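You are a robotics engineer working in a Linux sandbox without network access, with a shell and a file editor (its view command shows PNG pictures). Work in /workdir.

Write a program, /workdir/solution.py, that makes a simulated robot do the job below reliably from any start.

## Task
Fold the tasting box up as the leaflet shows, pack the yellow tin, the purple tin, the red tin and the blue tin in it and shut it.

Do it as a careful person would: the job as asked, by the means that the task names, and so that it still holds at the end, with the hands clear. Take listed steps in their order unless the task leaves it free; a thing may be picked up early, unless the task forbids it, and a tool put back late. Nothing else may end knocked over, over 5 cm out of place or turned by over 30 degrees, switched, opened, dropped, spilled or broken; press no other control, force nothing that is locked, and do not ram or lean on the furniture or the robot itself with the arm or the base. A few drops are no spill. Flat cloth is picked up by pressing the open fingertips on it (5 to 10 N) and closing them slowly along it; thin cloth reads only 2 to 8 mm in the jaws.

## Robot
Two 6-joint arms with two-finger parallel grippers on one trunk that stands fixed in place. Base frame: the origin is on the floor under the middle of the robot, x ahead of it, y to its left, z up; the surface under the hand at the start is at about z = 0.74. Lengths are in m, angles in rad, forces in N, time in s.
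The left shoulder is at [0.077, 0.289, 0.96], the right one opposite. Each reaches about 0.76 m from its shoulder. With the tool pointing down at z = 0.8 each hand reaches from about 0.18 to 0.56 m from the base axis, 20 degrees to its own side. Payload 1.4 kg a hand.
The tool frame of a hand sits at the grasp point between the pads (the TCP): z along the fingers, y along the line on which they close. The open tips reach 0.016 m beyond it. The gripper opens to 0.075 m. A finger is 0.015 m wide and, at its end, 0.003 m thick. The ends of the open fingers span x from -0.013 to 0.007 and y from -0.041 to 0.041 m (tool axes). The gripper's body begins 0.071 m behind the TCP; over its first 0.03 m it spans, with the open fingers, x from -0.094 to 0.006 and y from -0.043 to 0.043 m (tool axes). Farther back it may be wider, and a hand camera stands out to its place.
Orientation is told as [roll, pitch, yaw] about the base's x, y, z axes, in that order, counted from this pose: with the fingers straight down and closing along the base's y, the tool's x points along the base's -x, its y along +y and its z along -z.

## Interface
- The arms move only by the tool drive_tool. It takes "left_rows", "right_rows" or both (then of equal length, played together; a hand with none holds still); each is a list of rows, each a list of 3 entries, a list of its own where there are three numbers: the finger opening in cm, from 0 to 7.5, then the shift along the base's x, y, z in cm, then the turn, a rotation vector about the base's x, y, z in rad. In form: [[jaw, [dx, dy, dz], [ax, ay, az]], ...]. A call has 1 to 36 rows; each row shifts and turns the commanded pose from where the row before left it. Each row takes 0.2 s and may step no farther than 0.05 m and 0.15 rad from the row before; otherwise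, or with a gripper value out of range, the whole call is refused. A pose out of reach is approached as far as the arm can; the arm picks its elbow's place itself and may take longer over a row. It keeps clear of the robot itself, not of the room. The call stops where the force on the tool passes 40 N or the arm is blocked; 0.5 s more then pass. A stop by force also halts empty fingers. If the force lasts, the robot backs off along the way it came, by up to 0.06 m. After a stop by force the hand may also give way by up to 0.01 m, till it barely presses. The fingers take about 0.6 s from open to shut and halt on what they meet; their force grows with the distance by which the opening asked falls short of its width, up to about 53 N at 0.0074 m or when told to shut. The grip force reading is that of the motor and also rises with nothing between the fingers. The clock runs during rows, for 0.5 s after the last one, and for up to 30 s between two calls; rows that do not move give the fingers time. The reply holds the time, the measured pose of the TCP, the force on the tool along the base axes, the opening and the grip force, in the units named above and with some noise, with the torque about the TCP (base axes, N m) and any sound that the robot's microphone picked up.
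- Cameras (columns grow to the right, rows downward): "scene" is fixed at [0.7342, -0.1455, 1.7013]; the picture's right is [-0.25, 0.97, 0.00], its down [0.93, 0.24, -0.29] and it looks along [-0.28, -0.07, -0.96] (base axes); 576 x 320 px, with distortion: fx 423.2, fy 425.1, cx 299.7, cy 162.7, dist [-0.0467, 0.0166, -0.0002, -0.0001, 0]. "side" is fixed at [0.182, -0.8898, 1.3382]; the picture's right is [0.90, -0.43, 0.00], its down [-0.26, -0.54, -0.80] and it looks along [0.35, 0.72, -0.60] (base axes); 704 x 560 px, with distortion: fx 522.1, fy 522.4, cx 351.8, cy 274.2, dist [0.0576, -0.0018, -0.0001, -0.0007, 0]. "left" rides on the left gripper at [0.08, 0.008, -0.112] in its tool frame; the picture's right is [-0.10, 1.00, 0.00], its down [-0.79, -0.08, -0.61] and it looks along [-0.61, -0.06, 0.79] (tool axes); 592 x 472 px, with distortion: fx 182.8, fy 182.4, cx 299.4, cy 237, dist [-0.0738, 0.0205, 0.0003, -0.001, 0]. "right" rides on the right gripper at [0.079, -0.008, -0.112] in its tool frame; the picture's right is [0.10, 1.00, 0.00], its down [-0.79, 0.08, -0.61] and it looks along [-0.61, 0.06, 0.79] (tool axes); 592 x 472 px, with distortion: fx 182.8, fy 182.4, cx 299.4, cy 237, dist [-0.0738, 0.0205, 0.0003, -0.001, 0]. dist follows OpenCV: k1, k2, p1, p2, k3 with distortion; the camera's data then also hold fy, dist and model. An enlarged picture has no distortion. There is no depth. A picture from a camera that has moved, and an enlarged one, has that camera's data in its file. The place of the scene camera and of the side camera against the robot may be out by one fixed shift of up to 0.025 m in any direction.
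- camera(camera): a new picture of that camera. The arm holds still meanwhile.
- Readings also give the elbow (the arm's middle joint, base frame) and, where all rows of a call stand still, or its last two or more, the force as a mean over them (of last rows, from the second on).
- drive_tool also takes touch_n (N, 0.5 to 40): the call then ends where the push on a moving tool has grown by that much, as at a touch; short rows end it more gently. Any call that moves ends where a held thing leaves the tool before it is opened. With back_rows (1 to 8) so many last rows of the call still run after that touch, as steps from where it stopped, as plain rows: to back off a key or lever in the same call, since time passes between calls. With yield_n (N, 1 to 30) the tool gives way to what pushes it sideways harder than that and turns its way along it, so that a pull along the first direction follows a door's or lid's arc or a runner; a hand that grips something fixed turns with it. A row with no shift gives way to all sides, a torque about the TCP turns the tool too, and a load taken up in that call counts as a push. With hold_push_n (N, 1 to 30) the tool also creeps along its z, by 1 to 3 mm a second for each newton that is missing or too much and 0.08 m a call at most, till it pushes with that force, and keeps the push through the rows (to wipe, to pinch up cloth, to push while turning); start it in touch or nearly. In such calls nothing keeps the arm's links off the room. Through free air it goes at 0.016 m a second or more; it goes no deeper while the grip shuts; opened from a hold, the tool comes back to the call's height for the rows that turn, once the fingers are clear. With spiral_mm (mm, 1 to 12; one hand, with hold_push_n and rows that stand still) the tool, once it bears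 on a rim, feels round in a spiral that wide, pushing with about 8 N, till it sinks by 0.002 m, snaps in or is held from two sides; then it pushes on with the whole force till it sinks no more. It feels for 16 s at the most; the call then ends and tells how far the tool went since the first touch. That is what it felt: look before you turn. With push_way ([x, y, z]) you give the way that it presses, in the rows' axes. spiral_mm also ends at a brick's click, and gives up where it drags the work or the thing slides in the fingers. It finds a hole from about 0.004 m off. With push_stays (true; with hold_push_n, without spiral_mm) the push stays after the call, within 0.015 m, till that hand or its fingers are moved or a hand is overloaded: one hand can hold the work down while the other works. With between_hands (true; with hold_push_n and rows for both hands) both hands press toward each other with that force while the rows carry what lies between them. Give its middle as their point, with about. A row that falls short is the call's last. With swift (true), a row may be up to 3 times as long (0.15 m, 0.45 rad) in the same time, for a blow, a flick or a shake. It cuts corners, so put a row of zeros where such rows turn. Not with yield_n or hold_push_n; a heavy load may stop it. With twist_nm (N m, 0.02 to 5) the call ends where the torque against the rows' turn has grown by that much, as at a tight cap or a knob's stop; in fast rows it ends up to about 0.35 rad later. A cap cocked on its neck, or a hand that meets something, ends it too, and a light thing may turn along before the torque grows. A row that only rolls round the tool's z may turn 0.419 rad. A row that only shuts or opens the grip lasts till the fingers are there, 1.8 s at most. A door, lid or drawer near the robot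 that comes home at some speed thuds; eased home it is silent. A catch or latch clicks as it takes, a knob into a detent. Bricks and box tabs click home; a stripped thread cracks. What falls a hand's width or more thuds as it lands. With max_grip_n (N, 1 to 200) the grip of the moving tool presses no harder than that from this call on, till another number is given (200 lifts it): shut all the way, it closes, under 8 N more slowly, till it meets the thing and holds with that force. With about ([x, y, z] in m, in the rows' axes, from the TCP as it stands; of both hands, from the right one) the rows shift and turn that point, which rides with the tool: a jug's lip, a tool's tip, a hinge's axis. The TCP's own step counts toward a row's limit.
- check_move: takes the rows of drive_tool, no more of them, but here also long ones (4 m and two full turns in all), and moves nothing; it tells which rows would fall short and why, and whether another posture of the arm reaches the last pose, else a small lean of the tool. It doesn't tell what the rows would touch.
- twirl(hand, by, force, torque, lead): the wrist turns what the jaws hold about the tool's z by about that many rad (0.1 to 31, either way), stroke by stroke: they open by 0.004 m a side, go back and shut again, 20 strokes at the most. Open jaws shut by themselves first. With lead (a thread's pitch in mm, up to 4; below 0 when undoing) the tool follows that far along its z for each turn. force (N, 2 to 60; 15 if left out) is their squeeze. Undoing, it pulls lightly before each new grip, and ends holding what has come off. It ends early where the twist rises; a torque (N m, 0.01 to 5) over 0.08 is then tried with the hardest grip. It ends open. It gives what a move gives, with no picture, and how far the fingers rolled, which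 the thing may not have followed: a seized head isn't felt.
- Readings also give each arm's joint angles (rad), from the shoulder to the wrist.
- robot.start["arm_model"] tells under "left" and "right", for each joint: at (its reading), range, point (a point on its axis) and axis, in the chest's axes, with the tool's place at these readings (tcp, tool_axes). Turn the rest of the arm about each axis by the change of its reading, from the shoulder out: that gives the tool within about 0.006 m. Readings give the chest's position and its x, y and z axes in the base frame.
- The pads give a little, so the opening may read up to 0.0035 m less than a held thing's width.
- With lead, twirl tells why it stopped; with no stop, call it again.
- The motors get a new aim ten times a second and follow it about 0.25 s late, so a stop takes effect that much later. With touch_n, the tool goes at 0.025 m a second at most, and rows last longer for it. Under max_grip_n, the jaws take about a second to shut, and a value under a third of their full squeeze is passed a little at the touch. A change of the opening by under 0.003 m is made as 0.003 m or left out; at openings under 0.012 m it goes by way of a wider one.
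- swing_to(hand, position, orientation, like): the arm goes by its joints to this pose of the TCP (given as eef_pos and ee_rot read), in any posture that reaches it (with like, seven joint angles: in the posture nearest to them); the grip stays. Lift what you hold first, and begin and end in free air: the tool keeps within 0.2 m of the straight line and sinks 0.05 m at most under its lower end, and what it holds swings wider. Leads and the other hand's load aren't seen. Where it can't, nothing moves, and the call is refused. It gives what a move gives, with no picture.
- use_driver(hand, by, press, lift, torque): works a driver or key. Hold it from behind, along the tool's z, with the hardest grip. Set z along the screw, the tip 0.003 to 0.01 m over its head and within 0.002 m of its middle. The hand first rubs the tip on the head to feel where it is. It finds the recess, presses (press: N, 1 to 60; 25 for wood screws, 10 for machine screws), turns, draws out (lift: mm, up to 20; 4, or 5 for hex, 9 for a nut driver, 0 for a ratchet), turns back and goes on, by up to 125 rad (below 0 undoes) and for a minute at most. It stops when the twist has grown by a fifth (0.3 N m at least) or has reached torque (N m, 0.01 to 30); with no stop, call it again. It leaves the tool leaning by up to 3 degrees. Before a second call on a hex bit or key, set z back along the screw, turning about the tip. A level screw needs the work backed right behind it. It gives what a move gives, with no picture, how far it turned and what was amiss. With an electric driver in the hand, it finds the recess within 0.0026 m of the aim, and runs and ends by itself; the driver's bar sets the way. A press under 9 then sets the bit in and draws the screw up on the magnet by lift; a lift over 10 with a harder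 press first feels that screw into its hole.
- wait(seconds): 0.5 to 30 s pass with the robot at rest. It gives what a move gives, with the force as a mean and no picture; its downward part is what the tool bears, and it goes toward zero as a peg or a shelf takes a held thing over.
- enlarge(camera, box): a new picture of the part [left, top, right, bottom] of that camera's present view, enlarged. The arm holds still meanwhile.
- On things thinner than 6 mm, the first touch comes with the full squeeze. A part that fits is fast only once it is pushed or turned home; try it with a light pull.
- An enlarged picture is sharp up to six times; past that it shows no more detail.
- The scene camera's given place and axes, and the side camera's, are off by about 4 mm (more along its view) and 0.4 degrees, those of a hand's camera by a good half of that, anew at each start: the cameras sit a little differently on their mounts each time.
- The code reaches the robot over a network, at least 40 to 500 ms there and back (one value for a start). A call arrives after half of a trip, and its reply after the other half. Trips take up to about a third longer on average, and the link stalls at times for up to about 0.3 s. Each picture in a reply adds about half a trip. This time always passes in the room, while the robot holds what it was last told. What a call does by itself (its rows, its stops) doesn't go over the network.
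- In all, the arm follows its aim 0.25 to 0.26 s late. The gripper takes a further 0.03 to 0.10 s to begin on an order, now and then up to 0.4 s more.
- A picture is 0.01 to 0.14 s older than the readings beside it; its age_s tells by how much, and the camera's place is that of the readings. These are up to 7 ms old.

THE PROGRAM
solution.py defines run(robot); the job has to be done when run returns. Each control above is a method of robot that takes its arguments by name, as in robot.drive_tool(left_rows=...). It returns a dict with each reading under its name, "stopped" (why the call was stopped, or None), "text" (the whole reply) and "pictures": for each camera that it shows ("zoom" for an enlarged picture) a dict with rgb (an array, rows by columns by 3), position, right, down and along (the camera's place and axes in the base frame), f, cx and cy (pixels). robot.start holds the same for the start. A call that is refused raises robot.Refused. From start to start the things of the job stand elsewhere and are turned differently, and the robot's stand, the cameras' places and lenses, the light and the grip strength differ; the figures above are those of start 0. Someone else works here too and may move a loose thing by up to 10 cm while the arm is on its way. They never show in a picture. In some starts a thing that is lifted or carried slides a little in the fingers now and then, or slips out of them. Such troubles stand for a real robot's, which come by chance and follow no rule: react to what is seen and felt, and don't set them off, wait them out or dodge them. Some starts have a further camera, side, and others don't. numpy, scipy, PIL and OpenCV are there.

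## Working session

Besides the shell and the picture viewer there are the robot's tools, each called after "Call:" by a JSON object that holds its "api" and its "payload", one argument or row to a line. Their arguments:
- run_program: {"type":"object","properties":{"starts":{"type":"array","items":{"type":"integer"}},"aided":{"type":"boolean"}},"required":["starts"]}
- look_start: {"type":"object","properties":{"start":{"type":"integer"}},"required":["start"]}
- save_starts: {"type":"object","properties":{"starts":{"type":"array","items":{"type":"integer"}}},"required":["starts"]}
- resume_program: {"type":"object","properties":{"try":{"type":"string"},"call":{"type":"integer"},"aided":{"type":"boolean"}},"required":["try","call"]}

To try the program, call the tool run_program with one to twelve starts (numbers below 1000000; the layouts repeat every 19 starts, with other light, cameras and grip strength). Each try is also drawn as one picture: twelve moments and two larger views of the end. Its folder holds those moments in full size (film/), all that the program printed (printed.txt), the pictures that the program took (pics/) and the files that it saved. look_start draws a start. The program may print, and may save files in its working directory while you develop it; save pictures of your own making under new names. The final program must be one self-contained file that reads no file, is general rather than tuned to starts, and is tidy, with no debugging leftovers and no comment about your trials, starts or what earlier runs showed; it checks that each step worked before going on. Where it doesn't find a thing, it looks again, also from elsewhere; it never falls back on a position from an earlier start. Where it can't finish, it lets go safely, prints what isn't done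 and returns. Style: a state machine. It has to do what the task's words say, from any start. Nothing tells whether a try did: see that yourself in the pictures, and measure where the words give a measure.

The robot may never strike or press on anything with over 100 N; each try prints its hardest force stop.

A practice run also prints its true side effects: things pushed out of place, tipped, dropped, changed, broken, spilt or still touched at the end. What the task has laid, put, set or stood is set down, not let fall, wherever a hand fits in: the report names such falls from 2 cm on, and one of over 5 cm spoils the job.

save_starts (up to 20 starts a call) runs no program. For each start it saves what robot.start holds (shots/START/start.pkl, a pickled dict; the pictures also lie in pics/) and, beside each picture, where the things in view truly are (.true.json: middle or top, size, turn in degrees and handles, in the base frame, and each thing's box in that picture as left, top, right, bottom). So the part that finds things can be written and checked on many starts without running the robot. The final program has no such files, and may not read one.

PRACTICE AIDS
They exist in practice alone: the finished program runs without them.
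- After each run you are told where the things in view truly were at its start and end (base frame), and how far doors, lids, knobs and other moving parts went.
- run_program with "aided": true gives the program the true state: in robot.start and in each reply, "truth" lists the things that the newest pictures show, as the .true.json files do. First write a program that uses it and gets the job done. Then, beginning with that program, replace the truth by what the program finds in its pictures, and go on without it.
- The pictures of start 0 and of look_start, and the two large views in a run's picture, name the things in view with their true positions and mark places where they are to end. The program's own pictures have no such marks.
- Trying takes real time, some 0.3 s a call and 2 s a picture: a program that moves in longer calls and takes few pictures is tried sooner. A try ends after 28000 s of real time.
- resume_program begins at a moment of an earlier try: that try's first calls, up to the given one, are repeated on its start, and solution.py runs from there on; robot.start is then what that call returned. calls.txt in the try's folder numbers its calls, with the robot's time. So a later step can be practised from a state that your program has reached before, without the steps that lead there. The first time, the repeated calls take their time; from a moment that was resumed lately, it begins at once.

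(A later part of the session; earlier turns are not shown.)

```bash
cd /workdir && cat src/b_model.py src/c_box.py dev/f1.py dev/dbg.py dev/main.py dev/mk.sh dev/res.py
```

```text
# ---------------------------------------------------------------- the box

CARD = 3 * MM


def mirrored(half):
    return half + [(u, -v) for u, v in reversed(half)]


def blank_panels():
    """name: (parent, a point of its crease, the way it points when flat, outline), in mm on the flat blank."""
    panels = {
        "base": (None, (0, 0), (1, 0), mirrored([(81.5, 81.5), (-81.5, 81.5)])),
        "front wall": ("base", (81.5, 0), (1, 0), mirrored([(131.5, 83), (81.5, 83)])),
        "wall top": ("front wall", (131.5, 0), (1, 0), mirrored([(138.5, 78.5), (131.5, 78.5)])),
        "inner wall": ("wall top", (138.5, 0), (1, 0), mirrored([(186.5, 75.7), (138.5, 78.5)])),
        "back wall": ("base", (-81.5, 0), (-1, 0), mirrored([(-81.5, 81.5), (-131.5, 81.5)])),
        "lid": ("back wall", (-131.5, 0), (-1, 0), mirrored([(-131.5, 77.5), (-284.5, 77.5)])),
        "tuck": ("lid", (-284.5, 0), (-1, 0), mirrored([(-284.5, 72), (-327.3, 61)])),
    }
    for hand, s in (("right ", 1), ("left ", -1)):
        for name, parent, (u, v), (du, dv), outline in [
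            ("side", "base", (0, 81.5), (0, 1), [(78.2, 81.5), (78.2, 131.5), (-78.3, 131.5), (-78.3, 81.5)]),
            ("front ear", hand + "side", (78.2, 106), (1, 0), [(138, 84.3), (138, 119), (118.5, 129.3), (78.2, 129.3), (78.2, 84.3)]),
            ("back ear", hand + "side", (-78.3, 106), (-1, 0),
             [(-78.3, 84.3), (-78.3, 129.5), (-115, 129.5), (-135.5, 119.5), (-135.5, 84.3)]),
            ("wing", "lid", (-222, 77.5), (0, 1),
             [(-138, 77.5), (-140.7, 86.3), (-147, 95.5), (-157, 104.6), (-170, 112.8), (-184, 119), (-262.5, 119), (-278, 77.5)]),
            ("tab", "inner wall", (186.5, 44), (1, 0), [(189.3, 26.7), (189.3, 61.7), (186.5, 61.7), (186.5, 26.7)]),
        ]:
            panels[hand + name] = (parent, (u, s * v), (du, s * dv), [(a, s * b) for a, b in outline[::s]])
    return panels


class Panel:
    """A convex piece of the blank, with points along its rim."""

    def __init__(self, name, parent, crease, out, outline):
        self.name, self.parent = name, parent
        self.crease, self.out = np.array([*crease, 1.5]) * MM, np.array([*out, 0.0])
        self.corners = np.c_[outline, np.full(len(outline), 1.5)] * MM
        edges = np.roll(self.corners, -1, axis=0) - self.corners
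        lengths = np.linalg.norm(edges, axis=1)
        self.normals = np.cross(edges / lengths[:, None], Z)
        self.limits = np.sum(self.normals * self.corners, axis=1)
        counts = (lengths / (5 * MM)).astype(int)
        self.rim = np.vstack([c + np.outer((np.arange(n) + 0.5) / max(n, 1), e) for c, e, n in zip(self.corners, edges, counts)])
        self.rim_normals = np.repeat(self.normals, counts, axis=0)


PANELS = [Panel(name, *data) for name, data in blank_panels().items()]
PANEL = {panel.name: panel for panel in PANELS}


class Box:
    """Where the box lies and how it is folded; u points to its front wall, v to its right side."""

    def __init__(self, x, y, yaw, folds=None):
        self.centre, self.yaw = np.array([x, y, TABLE]), yaw
        self.u, self.v = heading(yaw), heading(yaw + np.pi / 2)
        self.folds = {panel.name: 0.0 for panel in PANELS} | (folds or {})

    def at(self, u, v, z=0.0):
        """The point with these box coordinates (mm)."""
        return self.centre + (u * self.u + v * self.v + z * Z) * MM

    def place(self, x, y, yaw):
        return Box(x, y, yaw, self.folds)

    def folded(self, folds):
        return Box(*self.centre[:2], self.yaw, self.folds | folds)

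    def frames(self):
        """For each panel (R, t) that takes points of the flat blank to the base frame."""
        frames = {None: (np.column_stack([self.u, self.v, Z]), self.centre)}
        for panel in PANELS:
            R, t = frames[panel.parent]
            fold = turn(self.folds[panel.name] * np.cross(panel.out, Z))
            frames[panel.name] = (R @ fold, t + R @ (panel.crease - fold @ panel.crease))
        return frames

    def point(self, name, u, v, z=1.5):
        """Where a point of a panel (mm on the flat blank) is now."""
        R, t = self.frames()[name]
        return R @ np.array([u, v, z]) * MM + t

    def hit(self, eye, points):
        """How far along the way from eye to each of the points (1 is at the point) the card is met first."""
        first, frames = np.full(len(points), np.inf), self.frames()
        for panel in PANELS:
            R, t = frames[panel.name]
            start, ways = (eye - t) @ R, (points - eye) @ R
            share = (1.5 * MM - start[2]) / np.where(np.abs(ways[:, 2]) < 1e-9, 1e-9, ways[:, 2])
            inside = ((start + share[:, None] * ways) @ panel.normals.T < panel.limits + 0.8 * MM).all(axis=1)
            first = np.where(inside & (share > 0), np.minimum(first, share), first)
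        return first


class Crease:
    """A crease that lies on the table, as a hand straddles it: one finger inside it, the other beyond its flap."""

    def __init__(self, place, out, length, flip):
        self.place, self.out, self.length, self.flip = place, out, length, flip
        self.axis = np.cross(out, Z)

    def pose(self, inside, height, roll, gap):
        """The inner fingertip stands inside the crease by inside; roll lifts the outer finger."""
        R = turn(roll * self.axis) @ tool_axes(self.flip * self.out)
        return Pose.of_tip(self.place - inside * self.out + height * Z + R[:, 1] * self.flip * gap / 2, R)

    def read(self, pose, gap):
        tip = pose.tip - pose.R[:, 1] * self.flip * gap / 2 - self.place
        return -tip @ self.out, tip[2], np.arcsin(pose.R[2, 1] * self.flip)

    def finger(self, gap, share=1.0):
        """The inner fingertip in tool axes, or a point that share of the way from the middle to it."""
        return np.array([0, -self.flip * share * gap / 2, TIP])

def show(arm, cr, tag):
    a, z, r = cr.read(arm.now, arm.gap)
    print('%-8s t%.0f a %.1f z %.1f psi %.1f g %.1f Fg %.1f F %.0f %.0f' % (tag, arm.body.reading['t'], a / MM, z / MM, r / DEG, arm.gap / MM, arm.grip, arm.force @ cr.out, arm.force[2]))

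FLAPS = {'right side': ('base', 0, 81.5, 50), 'left side': ('base', 0, -81.5, 50), 'inner wall': ('front wall', 135, 0, 51.5), 'tuck': ('lid', -284.5, 0, 42.8),
         'right wing': ('lid', -222, 77.5, 41.5), 'left wing': ('lid', -222, -77.5, 41.5)}
def crease_of(box, name, flip):
    _, u, v, length = FLAPS[name]; out = PANEL[name].out
    return Crease(box.at(u, v), out[0] * box.u + out[1] * box.v, length * MM, flip)

def roll_up(arm, cr, inside, gaps, rolls, press, spin, limit, **o):
    n = int(abs(rolls[1] - rolls[0]) / spin / ROW_TIME) + 1
    for t in np.arange(1, n + 1) / n:
        a, gap, roll = (x + t * (y - x) for x, y in (inside, gaps, rolls))
        arm.to(cr.pose(a, CARD, roll, gap), jaw=limit, spin=9, push=turn(roll / 3 * cr.axis) @ (-press * Z), point=cr.finger(gap))
    return arm.go(**o)

LEVEL = -2.5 * DEG
def raise_flap(eyes, arm, name, flip):
    cr = crease_of(eyes.box, name, flip); L = cr.length; start = OPEN - L - 6 * MM
    arm.swing(cr.pose(start, 0.07, LEVEL, OPEN), jaw=OPEN).go()
    eyes.look(arm)
    cr = crease_of(eyes.box, name, flip)
    arm.to(cr.pose(start, 0.012, LEVEL, OPEN), speed=0.08).go()
    for cycle in range(5):
        eyes.look(arm, {name: (0, 60)})
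        cr = crease_of(eyes.box, name, flip); rest = eyes.box.folds[name]
        flat = rest < 4 * DEG
        press = 22 if flat else 16
        a, _, r = cr.read(arm.now, OPEN); a0, _, r0 = cr.read(arm.aim, OPEN)
        show(arm, cr, 'hover')
        arm.to(cr.pose(start + (a0 - a) / 2, CARD - MM, LEVEL - 1 * DEG, OPEN), speed=0.02).to(push=-press * Z, point=cr.finger(OPEN, 0.6)).go(); show(arm, cr, 'down')
        inside = cr.read(arm.now, OPEN)[0]; g = L * np.cos(rest) + inside
        if flat:
            arm.to(cr.pose(inside, CARD - MM, LEVEL - 1 * DEG, g), jaw=L + 4 * MM, point=cr.finger(g, 0.7), rows=5).go(max_grip_n=14); show(arm, cr, 'close')
            g = arm.gap; inside = cr.read(arm.now, g)[0]
            roll_up(arm, cr, (inside, inside), (g, g - 2 * MM), (LEVEL, 16 * DEG), press, 0.09, L + 2 * MM); show(arm, cr, 'roll')
        else:
            arm.to(cr.pose(inside, CARD, LEVEL, g), jaw=0.03, point=cr.finger(g, 0.9), rows=6).go(max_grip_n=10); show(arm, cr, 'close')
            g = arm.gap; inside = cr.read(arm.now, g)[0]
            roll_up(arm, cr, (inside, 3 * MM), (g, L * np.cos(rest) - 3 * MM), (LEVEL, 40 * DEG), press, 0.2, 0.03); show(arm, cr, 'roll')
        eyes.moved(); eyes.look(arm, {name: (0, 120)})
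        if arm.gap < 0.033 and cycle:
            arm.to(cr.pose(2 * MM, CARD, 30 * DEG, CARD), jaw=0, point=cr.finger(0), push=-8 * Z, speed=0.03).stay(0.6).go(max_grip_n=30); show(arm, cr, 'pinch')
            eyes.moved(); eyes.look(arm, {name: (60, 140)})
            return
        inside, _, roll = cr.read(arm.now, arm.gap)
        arm.to(cr.pose(inside + 4 * MM, CARD + 2 * MM, roll, OPEN), jaw=OPEN, push=0, rows=4).to(cr.pose(start, 0.011, LEVEL, OPEN)).go(max_grip_n=200)
        eyes.moved()

def begin(body, eyes):
    body.left.swing(Pose([0.3, 0.28, 0.92], DOWN)); body.right.swing(Pose([0.33, -0.15, 0.93], DOWN)).go()
    v = eyes.view(); eyes.box = search_box(v, Box(0.38, -0.1, 90 * DEG), square_grid(0.24, 0.016), np.arange(-64, 65, 8) * DEG)
    eyes.forget(eyes.BOX, [0.02, 0.02, 0.1]); eyes.fit(v, reaches=(20, 14, 10, 6, 3, 2))
    eyes.fit(eyes.view(body.right), body.right, reaches=(20, 14, 10, 6, 3, 2))

def sides(body, eyes):
    R = body.right
    for s, name in ((1, 'right side'), (-1, 'left side')):
        raise_flap(eyes, R, name, s); cr = crease_of(eyes.box, name, s)
        if s == 1:
            R.to(cr.pose(1.5 * MM, CARD + 2 * MM, 0, CARD), push=-2 * Z, spin=0.4).go(); show(R, cr, 'upright')
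            eyes.moved(eyes.box.place(0.35, -0.12, 86 * DEG).folded({name: 90 * DEG}), 0.005, 3 * DEG); cr = crease_of(eyes.box, name, s)
            R.to(cr.pose(1.5 * MM, CARD + 2 * MM, 0, CARD), push=0, speed=0.06, spin=0.25).go(); show(R, cr, 'drag')
            eyes.look(R, {name: (60, 120)}); cr = crease_of(eyes.box, name, s)
        R.to(cr.pose(2 * MM, CARD + MM, 46 * DEG, CARD), push=-8 * Z, spin=0.4).stay(4).go(); show(R, cr, 'over')
        eyes.moved(); eyes.look(R, {name: (100, 160)})
        R.to(cr.pose(2 * MM, CARD + 2 * MM, 0, CARD), push=0, spin=0.5).stay(0.6, jaw=0.04).by(0.08 * Z).go(max_grip_n=200)
        eyes.moved(); eyes.look(R, {name: (50, 120)})


# ---- development helpers
import pickle
np.set_printoptions(precision=3, suppress=True, linewidth=170)
_go = Body.go
def _loud_go(self, **o):
    ok = _go(self, **o)
    if not ok:
        print('STOP t%.0f' % self.reading['t'], self.reading['stopped'], [l[:200] for l in self.reading['text'].split('\n') if not l.startswith(('left_', 'right_', 't:', 'chest', 'left joints', 'right joints'))])
    return ok
Body.go = _loud_go
_queue = Arm.queue
_warned = [0]
def _loud_queue(self, aim, jaw, push, point):
    _queue(self, aim, jaw, push, point)
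    o = self.body.other(self); A = self.balls(aim, max(jaw, min(self.gap, 0.02)))
    g = (self.margin(aim), gap_to_trunk(A), gap_between(A, o.balls(o.aim, o.jaw)))
    if (g[0] < 0.0 or g[1] < 0.025 or g[2] < 0.012) and _warned[0] < 25:
        _warned[0] += 1; print('!!', self.name, aim.tip, np.array(g), self.joints(aim))
Arm.queue = _loud_queue
LOG = []
def truth(body, cam='scene', tag='', zoom=None, say=True):
    if zoom is not None:
        p = body.robot.start['pictures'].get(cam) or body.robot.camera(camera=cam)['pictures'][cam]
        q = np.array(zoom[0]) - p['position']; z = q @ p['along']; H, W = p['rgb'].shape[:2]
        x, y = p['cx'] + p['f'] * (q @ p['right']) / z, p['cy'] + p['f'] * (q @ p['down']) / z; w = p['f'] * zoom[1] / z
        r = body.robot.enlarge(camera=cam, box=[int(max(0, x - w * W / H)), int(max(0, y - w)), int(min(W, x + w * W / H)), int(min(H, y + w))])
    else:
        r = body.robot.camera(camera=cam)
    th = {t['name'].replace('tasting box ', ''): t for t in r['truth']}
    b = th.get('tasting box')
    if say: print('  TRUE', tag, 't%.0f' % body.reading['t'], b and (b['centre'], b['yaw'] - 90, b['tilt']), ' '.join('%s=%.0f' % (''.join(w[0] for w in k.split()), t['now']) for k, t in th.items() if 'now' in t and abs(t['now']) > 0.5))
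    LOG.append(dict(tag=tag, cam=cam, reply=r, reading={k: v for k, v in body.reading.items() if k != 'pictures'}, push=[a.push for a in body.arms])); pickle.dump(LOG, open('log.pkl', 'wb'))
    return th, r['truth']
def true_box(things):
    t = [t for t in things if t['name'] == 'tasting box'][0]
    return Box(t['centre'][0], t['centre'][1], (t['yaw'] - 90) * DEG)
def _short(k): return ''.join(w[0] for w in k.split())
def _picture(self, camera):
    r = self.body.robot.camera(camera=camera); self.truth = r.get('truth')
    LOG.append(dict(cam=camera, reply=r, reading={k: v for k, v in self.body.reading.items() if k not in ('pictures', 'truth')}, push=[(a.push, a.point) for a in self.body.arms], state=self.state.copy(), spread=self.spread.copy(), mounts=dict(self.mounts), greys=dict(self.greys),
                    box=self.box and (*self.box.centre[:2], self.box.yaw, dict(self.box.folds))))
    pickle.dump(LOG[-1], open('look%03d.pkl' % (len(LOG) + BASE[0]), 'wb'))
    return r['pictures'][camera]
Eyes.picture = _picture
BASE = [0]
_look = Eyes.look
def _loud_look(self, arm=None, scans=None, folds=None):
    ok = _look(self, arm, scans, folds); b = self.box
    th = {t['name'].replace('tasting box ', '').replace('lid wing', 'wing').replace('lid flap', 'tuck'): t for t in self.truth or []}
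    t = th.get('tasting box')
    print('  look%d %s q%.2f' % (len(LOG) + BASE[0], arm.name[0] if arm else 's', self.share), '%.3f %.3f %.0f' % (*b.centre[:2], b.yaw / DEG), t and 'err %.0f %.0f %.0f tilt %.0f' % (*((b.centre - t['centre'])[:2] * 1000), wrap(b.yaw - (t['yaw'] - 90) * DEG) / DEG, t['tilt']),
          ' '.join('%s=%.0f/%s' % (_short(k), b.folds[k] / DEG, '%.0f' % th[k]['now'] if k in th else '?') for k in b.folds if k != 'base' and (k in (scans or {}) or k in (folds or {}) or k in th and abs(th[k]['now'] - b.folds[k] / DEG) > 4)))
    return ok
Eyes.look = _loud_look
def save(name, body, eyes, **extra):
    d = dict(state=eyes.state, spread=eyes.spread, mounts=eyes.mounts, greys=eyes.greys, box=(*eyes.box.centre[:2], eyes.box.yaw, eyes.box.folds), n=len(LOG) + BASE[0],
             arms=[(a.aim.p, a.aim.R, a.command.p, a.command.R, a.jaw, a.push, a.point, a.offset) for a in body.arms], reading={k: v for k, v in body.reading.items() if k not in ('pictures', 'truth')}, extra=extra)
    pickle.dump(d, open('save_%s.pkl' % name, 'wb')); print('SAVED', name, 't%.1f' % body.reading['t'])
def load(blob, body, eyes):
    import base64
    d = pickle.loads(base64.b64decode(blob)); BASE[0] = d['n']; body.reading = d['reading']
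    eyes.state, eyes.spread, eyes.mounts, eyes.greys, eyes.box = d['state'], d['spread'], d['mounts'], d['greys'], Box(*d['box'])
    for a, (p, R, cp, cR, a.jaw, a.push, a.point, a.offset) in zip(body.arms, d['arms']): a.aim, a.command = Pose(p, R), Pose(cp, cR)
    return d['extra']
def angle(body, arm, name):
    r = body.robot.camera(camera=arm.name)
    th = {t['name'].replace('tasting box ', '').replace('lid wing', 'wing').replace('lid flap', 'tuck'): t for t in r['truth']}
    print('      true', ' '.join('%s=%.1f' % (_short(k), th[k]['now']) for k in name.split(',') if k in th), 'tasting box' in th and (th['tasting box']['centre'], th['tasting box']['tilt'])); return th

RESUME = None
def run(robot):
    body = Body(robot); eyes = Eyes(body); todo = [globals()[n] for n in STEPS]
    if RESUME:
        load(RESUME[1], body, eyes); todo = todo[STEPS.index(RESUME[0]) + 1:]
    for step in todo:
        step(body, eyes); save(step.__name__, body, eyes)
#!/bin/bash
cd /workdir; cat src/a_arm.py src/b_model.py src/c_box.py src/d_see.py dev/dbg.py "$@" > solution.py
# res.py RUN NAME: appends the saved state to solution.py and tells the call number to resume from
import sys,glob,pickle,base64,re
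d=glob.glob(f'/workdir/runs/{sys.argv[1]}*')[0]; raw=open(f'{d}/save_{sys.argv[2]}.pkl','rb').read()
open('/workdir/solution.py','a').write(f'\nRESUME=({sys.argv[2]!r},{base64.b64encode(raw)!r})\n')
t=pickle.loads(raw)['reading']['t']; L=open(d+'/calls.txt').read().split('\n'); print(d,t)
for i,l in enumerate(L):
    m=re.findall(r'\d+\.\d+',l)
    if m and -0.3<float(m[0])-t<2.5: print(l[:100])
```

```bash
cd /workdir && cat src/d_see.py; cat dev/f3.py
```

```text
# ---------------------------------------------------------------- seeing

def sample(image, pixels):
    pixels = np.asarray(pixels, np.float32)
    flat = pixels.reshape(len(pixels), -1, 2)
    values = cv2.remap(image, flat[..., 0], flat[..., 1], cv2.INTER_LINEAR, borderMode=cv2.BORDER_REPLICATE)
    return values.reshape(pixels.shape[:-1] + image.shape[2:])


class View:
    """A picture with its camera."""

    def __init__(self, picture):
        self.rgb = cv2.GaussianBlur(picture["rgb"].astype(np.float32), (0, 0), 0.7)
        self.eye = np.array(picture["position"], float)
        axes = np.column_stack([picture["right"], picture["down"], picture["along"]])
        self.axes = Rotation.from_matrix(axes).as_matrix()
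        self.focal = np.array([picture["f"], picture.get("fy", picture["f"])])
        self.middle = np.array([picture["cx"], picture["cy"]])
        self.lens = np.array(picture.get("dist", np.zeros(5)), float)
        self.size = np.array(self.rgb.shape[1::-1])
        self.blocked = np.zeros(self.rgb.shape[:2], np.uint8)
        self.light = np.log(self.rgb.mean(axis=2) + 8)
        self.skipped = set()
        self.balance(1.0)

    def balance(self, grey):
        """grey is the table's ratio of red to blue; what is redder than that is warm."""
        red, blue = self.rgb[..., 0], self.rgb[..., 2] * grey
        self.warm = red - blue
        self.warmth = self.warm / (red + blue + 16)

    def card(self):
        """How much like card each pixel is, from 0 to 1."""
        return np.clip((self.warmth - 0.11) / 0.07, 0, 1) * np.clip((0.36 - self.warmth) / 0.07, 0, 1)

    def project(self, points, eye=None, axes=None):
        local = (points - (self.eye if eye is None else eye)) @ (self.axes if axes is None else axes)
        flat = local[..., :2] / np.maximum(local[..., 2:], 0.25 * np.linalg.norm(local, axis=-1, keepdims=True))
        x, y = flat[..., 0], flat[..., 1]
        k1, k2, p1, p2 = self.lens[:4]
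        r2 = x * x + y * y
        scale = 1 + k1 * r2 + k2 * r2 * r2
        bent = np.stack([x * scale + 2 * p1 * x * y + p2 * (r2 + 2 * x * x), y * scale + p1 * (r2 + 2 * y * y) + 2 * p2 * x * y], -1)
        return bent * self.focal + self.middle

    def block(self, balls, spare=2.0):
        """Marks the pixels that these balls hide."""
        for ball in balls:
            local = (ball[:3] - self.eye) @ self.axes
            far = np.linalg.norm(local)
            if far < ball[3] + 0.02 or local[2] < 0.1 * far:
                continue
            a = unit(np.cross(ball[:3] - self.eye, self.axes[:, 0] + 0.37 * self.axes[:, 1]))
            b = unit(np.cross(ball[:3] - self.eye, a))
            angles = np.arange(12) * np.pi / 6
            ring = ball[:3] + (ball[3] + spare * MM) * (np.outer(np.cos(angles), a) + np.outer(np.sin(angles), b))
            cv2.fillConvexPoly(self.blocked, np.round(self.project(ring)).astype(np.int32), 1)

    def block_trunk(self):
        """Marks the pixels that the beam in front of the robot hides."""
        for y in np.arange(-0.42, 0.41, 0.04):
            for x in (0.02, 0.08):
                corners = np.array([(x + a, y + b, z) for a in (0, 0.062) for b in (0, 0.04) for z in (0.78, 0.842)])
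                if (((corners - self.eye) @ self.axes[:, 2]) > 0.02).all():
                    cv2.fillConvexPoly(self.blocked, cv2.convexHull(np.round(self.project(corners)).astype(np.int32)), 1)

    def shows(self, pixels, border=4):
        inside = ((pixels > border) & (pixels < self.size - 1 - border)).all(axis=-1)
        return inside & (sample(self.blocked, pixels) == 0)


class Rims:
    """The points of the card's rims that a view should show, and the way out of the card at each."""

    def __init__(self, view, box, names=None):
        frames, parts = box.frames(), []
        for index, panel in enumerate(PANELS):
            if panel.name in names if names else panel.name not in view.skipped:
                R, t = frames[panel.name]
                look = (view.eye - t) @ R - panel.rim
                face = -np.sign(np.sum(look * panel.rim_normals, axis=1)) * np.sign(look[:, 2])
                flat = panel.rim + np.outer(face * CARD / 2, Z)
                points = flat @ R.T + t
                beyond = np.cross(np.cross(Z, panel.rim_normals), look)
                beyond *= np.sign(np.sum(beyond * (panel.rim_normals + np.outer(face, Z)), axis=1))[:, None]
                beyond = beyond / np.linalg.norm(beyond, axis=1, keepdims=True) @ R.T
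                parts.append((np.full(len(flat), index), flat, points, np.cross(Z, panel.rim_normals) @ R.T, beyond,
                              np.abs(look[:, 2])))
        panel, flat, points, along, beyond, over = (np.concatenate(part) for part in zip(*parts))
        pixels = view.project(points)
        tangent = view.project(points + MM * along) - pixels
        scale = np.linalg.norm(tangent, axis=1)
        normal = tangent[:, ::-1] * [1, -1] / (scale[:, None] + 1e-9)
        normal *= np.sign(np.sum(normal * (view.project(points + MM * beyond) - pixels), axis=1))[:, None]
        far = np.linalg.norm(points - view.eye, axis=1)
        probe = np.maximum(2.5 * MM, 2 * far / view.focal[0])[:, None]
        own, behind = np.split(box.hit(view.eye, np.vstack([points, points + probe * beyond])), 2)
        keep = view.shows(pixels) & (own > 1 - 6 * MM / far) & (behind > 1 + np.maximum(9 * MM / far, 6 * MM / (over + 1e-6)))
        self.panel, self.flat, self.pixels, self.normal = panel[keep], flat[keep], pixels[keep], normal[keep]
        self.outline = np.isinf(behind[keep])
        self.weight = np.minimum(1.0, scale[keep] * 5 / 3)

    def points(self, box):
        frames, points = box.frames(), np.zeros_like(self.flat)
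        for index in np.unique(self.panel):
            R, t = frames[PANELS[index].name]
            points[self.panel == index] = self.flat[self.panel == index] @ R.T + t
        return points

    def contrast(self, view, reach):
        """How much like a rim (about 1 for a clear one) the picture is at each step of a pixel across each point."""
        steps = np.arange(-reach - 1, reach + 2)
        across = self.pixels[:, None] + steps[:, None] * self.normal[:, None]
        pixels = across[:, :, None] + np.array([-1.5, 0, 1.5])[:, None] * (self.normal[:, ::-1] * [1, -1])[:, None, None]
        warm, light = sample(view.warm, pixels).mean(axis=2), sample(view.light, pixels).mean(axis=2)
        cooler = (warm[:, :-2] - warm[:, 2:]) / (0.25 * np.exp(light[:, :-2]))
        shade = np.abs(light[:, :-2] - light[:, 2:]) / 0.12
        return np.where(self.outline[:, None], cooler, shade) * view.shows(across[:, 1:-1])

    def search(self, view, reach):
        """The offset (pixels) of the rim found across each point, and how far to trust it."""
        contrast = self.contrast(view, reach + 1)
        left, mid, right = contrast[:, :-2], contrast[:, 1:-1], contrast[:, 2:]
        steps = np.arange(-reach, reach + 1)
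        merit = np.minimum(mid, 0.8) * (mid >= left) * (mid >= right) * (np.minimum(left, right) != 0) * np.exp(-0.5 * (steps / reach) ** 2)
        row, best = np.arange(len(merit)), merit.argmax(axis=1)
        left, mid, right = left[row, best], mid[row, best], right[row, best]
        offset = steps[best] + np.clip(0.5 * (right - left) / np.maximum(2 * mid - left - right, 1e-6), -0.5, 0.5)
        trust = np.clip((mid - 0.15) / 0.35, 0, 1) * (merit[row, best] > 0) * np.where(self.outline, 1.0, 0.4)
        return offset, trust * self.weight


def fit_box(view, box, prior, folds, reaches):
    """Moves the camera, the box and some of its folds until the rims lie on those in the picture.

    prior is the covariance of the camera's place and turn and the box's place and yaw; folds tells how far creases may
    be off. Changes the view's camera. Gives the box, the change, its covariance and the share of the outline found.
    """
    names = list(folds)
    spread = np.diag(np.r_[np.zeros(9), [folds[name] for name in names]])
    spread[:9, :9] = np.linalg.cholesky(prior)
    eye, axes, start = view.eye, view.axes, box

    def state(x):
        moved = start.place(*(start.centre[:2] + x[6:8]), start.yaw + x[8])
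        return eye + x[:3], turn(x[3:6]) @ axes, moved.folded({n: start.folds[n] + d for n, d in zip(names, x[9:])})

    def across(x):
        new_eye, new_axes, moved = state(x)
        return np.sum((view.project(rims.points(moved), new_eye, new_axes) - rims.pixels) * rims.normal, axis=1)

    x, nudges = np.zeros(len(spread)), 1e-5 * np.eye(len(spread))
    for reach in reaches:
        rims = Rims(view, box)
        if rims.outline.sum() < 15:
            return start, None, None, 0.0
        offset, trust = rims.search(view, reach)
        slope = np.column_stack([across(spread @ x + nudge) for nudge in nudges]) / 1e-5 @ spread
        step = np.zeros(len(x))
        for width in (reach, reach / 2, reach / 3, reach / 4, reach / 4):
            weight = trust / (1 + ((offset - slope @ step) / max(width, 0.8)) ** 2) ** 2 / (0.5 + 0.25 * reach) ** 2
            system = slope.T @ (slope * weight[:, None]) + np.eye(len(x))
            step = np.linalg.solve(system, slope.T @ (weight * offset) - x)
        x = x + step
        view.eye, view.axes, box = state(spread @ x)
    found = (np.abs(offset - slope @ step) < 1.2) & (trust > 0.1)
    view.debug = (rims, offset, trust, found, None)
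    share = np.average(found[rims.outline], weights=rims.weight[rims.outline])
    return box, spread @ x, spread @ np.linalg.solve(system, spread.T), share


def carried_by(name):
    names = [name]
    for panel in PANELS:
        if panel.parent in names:
            names.append(panel.name)
    return names


def scan_fold(view, box, name, angles):
    """For each angle of a crease, how well the rims of what hangs on it are borne out by the picture."""
    scores = []
    for angle in angles:
        rims = Rims(view, box.folded({name: angle}), carried_by(name))
        contrast = rims.contrast(view, 2) * [0.6, 0.9, 1, 0.9, 0.6] if len(rims.panel) else np.zeros((0, 1))
        scores.append(rims.weight @ (np.clip(contrast.max(axis=1), 0, 1) - np.where(rims.outline, 0.45, 0.3)))
    return np.array(scores)


def search_box(view, box, shifts, yaws):
    """The place among these shifts and turns of the box where it covers most card and has least card around it."""
    frames = box.frames()
    inside = np.vstack([(0.8 * p.rim[::4] + 0.2 * p.corners.mean(axis=0)) @ frames[p.name][0].T + frames[p.name][1] for p in PANELS])
    grid = np.stack(np.meshgrid(np.arange(-380, 240, 18.0), np.arange(-190, 191, 18.0), [0.0]), -1).reshape(-1, 3)
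    ground = box.centre + grid @ frames[None][0].T * MM
    covered = np.isfinite(box.hit(view.eye, ground))
    apart = np.linalg.norm(ground[:, None] - ground[covered], axis=2).min(axis=1)
    around = ground[(apart > 10 * MM) & (apart < 38 * MM)]
    points = np.vstack([inside, around]) - box.centre
    signs = np.r_[np.full(len(inside), 1 / len(inside)), np.full(len(around), -1 / len(around))]
    card = cv2.GaussianBlur(np.where(view.blocked > 0, 0, view.card() - 0.5).astype(np.float32), (0, 0), 2)
    card[[0, -1]] = card[:, [0, -1]] = 0
    best = (-np.inf, box)
    for yaw in yaws:
        scores = sample(card, view.project(points @ turn(yaw * Z).T + box.centre + shifts[:, None])) @ signs
        if scores.max() > best[0]:
            best = (scores.max(), box.place(*(box.centre + shifts[scores.argmax()])[:2], box.yaw + yaw))
    return best[1]


def square_grid(half, step):
    steps = np.arange(-half, half + step / 2, step)
    return np.stack(np.meshgrid(steps, steps, [0.0]), -1).reshape(-1, 3)


FINGER_OUTLINE = np.array([(-43, 0, -40), (-20.5, 0, -5), (-5, 0, 14.3), (6.5, 0, 14.3), (6.5, 2.66, 14.3), (8, 6.55, -14.4),
                           (8, 19.3, -45)]) * MM


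def camera_slip(view, pose, gap):
    """How far (tool axes) a hand's camera sits from its given place, by the outline of the fingers in its picture."""
    edges, counts = np.diff(FINGER_OUTLINE, axis=0), [8, 7, 4, 2, 8, 10]
    half = np.vstack([a + np.outer((np.arange(n) + 0.5) / n, e) for a, e, n in zip(FINGER_OUTLINE, edges, counts)]) + gap / 2 * Y
    ways = np.repeat(edges, counts, axis=0) / 20
    points = pose.p + np.vstack([half, half * [1, -1, 1]]) @ pose.R.T
    ways = np.vstack([ways, ways * [-1, 1, -1]]) @ pose.R.T
    slip, rows = np.zeros(3), np.arange(len(points))
    for reach in (9, 6, 3, 2):
        pixels = view.project(points - slip)
        normal = (view.project(points - slip + ways) - pixels)[:, ::-1] * [1, -1]
        normal *= np.sign(normal[0] @ (view.project(pose.p) - pixels[0])) / np.linalg.norm(normal, axis=1, keepdims=True)
        steps = np.arange(-reach - 2, reach + 3)
        profile = sample(view.rgb.mean(axis=2), pixels[:, None] + steps[:, None] * normal[:, None])
        rise = profile[:, 2:] - profile[:, :-2]
        best = rise[:, 1:-1].argmax(axis=1) + 1
        left, mid, right = rise[rows, best - 1], rise[rows, best], rise[rows, best + 1]
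        found = pixels + (steps[best + 1] + np.clip(0.5 * (right - left) / np.maximum(2 * mid - left - right, 1e-6), -0.5, 0.5))[:, None] * normal
        trust = np.clip((mid - 5) / 10, 0, 1)
        slip = least_squares(lambda s: np.r_[2 * trust * np.sum((view.project(points - s) - found) * normal, axis=1), s / 0.004],
                             slip, loss="cauchy", x_scale=MM).x
    return slip @ pose.R


class Eyes:
    """Keeps one estimate of where the box is and of how far the arms and the scene camera are off their readings."""

    BOX, SCENE = slice(0, 3), slice(3, 9)
    LASTING, PASSING = {"left": slice(9, 15), "right": slice(15, 21)}, {"left": slice(21, 27), "right": slice(27, 33)}
    PASSING_SPREAD = np.array([0.15, 0.2, 0.25, 0.45, 0.45, 0.3]) * DEG

    def __init__(self, body):
        self.body, self.box, self.mounts, self.greys = body, None, {}, {}
        lasting = np.array([0.5, 0.7, 0.9, 1.8, 1.8, 2.5]) * DEG
        self.state = np.zeros(33)
        self.spread = np.diag(np.r_[np.ones(3), [0.013] * 3, [0.3 * DEG] * 3, lasting, lasting, np.tile(self.PASSING_SPREAD, 2)] ** 2)

    def picture(self, camera):
        return self.body.robot.camera(camera=camera)["pictures"][camera]

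    def view(self, arm=None, picture=None):
        """A new picture of a hand's camera or the scene camera, placed as well as is known, with the arms masked."""
        name = arm.name if arm else "scene"
        view = View(picture or self.picture(name))
        if arm:
            read, now = arm.read, arm.now
            if name not in self.mounts:
                self.mounts[name] = ((view.eye - read.p) @ read.R + camera_slip(view, read, arm.gap), read.R.T @ view.axes)
            view.eye, view.axes = now.p + now.R @ self.mounts[name][0], now.R @ self.mounts[name][1]
        else:
            view.eye, view.axes = view.eye + self.state[3:6], turn(self.state[6:9]) @ view.axes
        for other in self.body.arms:
            view.block(other.balls(other.now, other.gap), 2 if other is arm else 10)
        view.block_trunk()
        pixels = view.project(square_grid(0.3, 0.01) * [0.55, 1, 0] + [0.42, -0.05, TABLE])
        colours = sample(view.rgb, pixels)[view.shows(pixels)] + 1
        if len(colours) > 800 or name not in self.greys:
            self.greys[name] = np.percentile(colours[:, 0] / colours[:, 2], 15) if len(colours) else 1.15
        view.balance(self.greys[name])
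        return view

    def forget(self, part, spread):
        self.state[part] = 0
        self.spread[part, :] = self.spread[:, part] = 0
        self.spread[part, part] = np.diag(np.square(spread))

    def moved(self, box=None, shift=0.003, yaw=1 * DEG):
        """The box may have moved by about this much, from where it was or from the place given."""
        self.box = box or self.box
        self.spread[self.BOX, self.BOX] += np.diag(np.square([shift, shift, yaw]))

    def fit(self, view, arm=None, folds=None, reaches=(8, 5, 3, 2), enough=0.55):
        """Fits the box to a view and learns from it; tells whether it was found there."""
        link = np.zeros((9, len(self.state)))
        link[6:, self.BOX] = np.eye(3)
        if arm:
            link[:6, self.LASTING[arm.name]] = link[:6, self.PASSING[arm.name]] = arm.rates(arm.joints(arm.now), view.eye)
            self.spread[self.PASSING[arm.name], self.PASSING[arm.name]] += np.diag(self.PASSING_SPREAD ** 2)
        else:
            link[:6, self.SCENE] = np.eye(6)
        prior = link @ self.spread @ link.T + np.diag(np.r_[[0.2 * MM] * 3, [0.1 * DEG] * 3, [1e-5] * 3] ** 2)
        eye, axes = view.eye, view.axes
        box, change, spread, share = fit_box(view, self.box, prior, folds or {}, reaches)
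        self.share = share
        if share < enough:
            view.eye, view.axes = eye, axes
            return False
        gain = np.linalg.solve(prior, link @ self.spread).T
        self.state += gain @ change[:9]
        self.spread -= gain @ (prior - spread[:9, :9]) @ gain.T
        self.box, self.doubt = box, dict(zip(folds or {}, np.sqrt(np.diag(spread)[9:])))
        for each in self.body.arms:
            each.correct(self.state[self.LASTING[each.name]] + self.state[self.PASSING[each.name]])
        return True

    def look(self, arm=None, scans=None, folds=None):
        """Looks at the box; scans gives for creases that may be anywhere the least and the most angle (degrees)."""
        view = self.seen = self.view(arm)
        scans = scans or {}
        folds = {name: 3 * DEG for name in scans} | (folds or {})
        loose = {each for name in scans for each in carried_by(name)}
        view.skipped = loose
        found = self.fit(view, arm, {name: folds[name] for name in folds if name not in loose}, (14, 9, 5, 3, 2))
        if not found:
            self.moved(search_box(view, self.box, square_grid(0.12, 0.008), np.arange(-30, 31, 3) * DEG), 0.015, 4 * DEG)
            found = self.fit(view, arm, {name: folds[name] for name in folds if name not in loose}, (14, 9, 5, 3, 2))
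        for name, (least, most) in scans.items():
            angles = np.arange(least, most + 1, 3) * DEG
            self.box = self.box.folded({name: angles[scan_fold(view, self.box, name, angles).argmax()]})
        view.skipped = set()
        return self.fit(view, arm, folds, (3, 2)) if scans else found

def test(body, eyes):
    arm = body.right
    for s, name, N, F in ((1, 'right side', 25, 15), (-1, 'left side', 25, 20)):
        cr = crease_of(eyes.box, name, s); L = cr.length; start = OPEN - L - 5 * MM
        arm.swing(cr.pose(start, 0.07, LEVEL, OPEN), jaw=OPEN).go(); eyes.look(arm); cr = crease_of(eyes.box, name, s)
        arm.to(cr.pose(start, 0.010, LEVEL, OPEN), speed=0.06).go(); show(arm, cr, 'hover')
        a = cr.read(arm.now, OPEN)[0]
        arm.to(cr.pose(start + (start - a) / 2, CARD - MM, LEVEL - 1 * DEG, OPEN), speed=0.02).to(push=-N * Z, point=cr.finger(OPEN, 0.6)).go(); show(arm, cr, 'down')
        inside = cr.read(arm.now, OPEN)[0]; g = L + inside
        arm.to(cr.pose(inside, CARD - MM, LEVEL - 1 * DEG, g), jaw=0.04, point=cr.finger(g, 0.7), rows=5).go(max_grip_n=F); show(arm, cr, 'close')
        roll = LEVEL
        for to in (8, 16, 24, 32, 40):
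            g = arm.gap; inside = cr.read(arm.now, g)[0]
            n = 7
            for t in np.arange(1, n + 1) / n:
                arm.to(cr.pose(inside, CARD, roll + t * (to * DEG - roll), g - t * 2 * MM), spin=9, push=-N * Z, point=cr.finger(g))
            arm.go(); roll = to * DEG; show(arm, cr, 'roll'); angle(body, arm, name)
            if arm.grip < 2: break
        inside, _, roll = cr.read(arm.now, arm.gap)
        arm.to(cr.pose(inside + 4 * MM, CARD + 2 * MM, roll, OPEN), jaw=OPEN, push=0, rows=4).to(cr.pose(start, 0.011, LEVEL, OPEN)).by(0.07 * Z).go(max_grip_n=200)
        eyes.moved(); eyes.look(arm, {name: (0, 70)})
```

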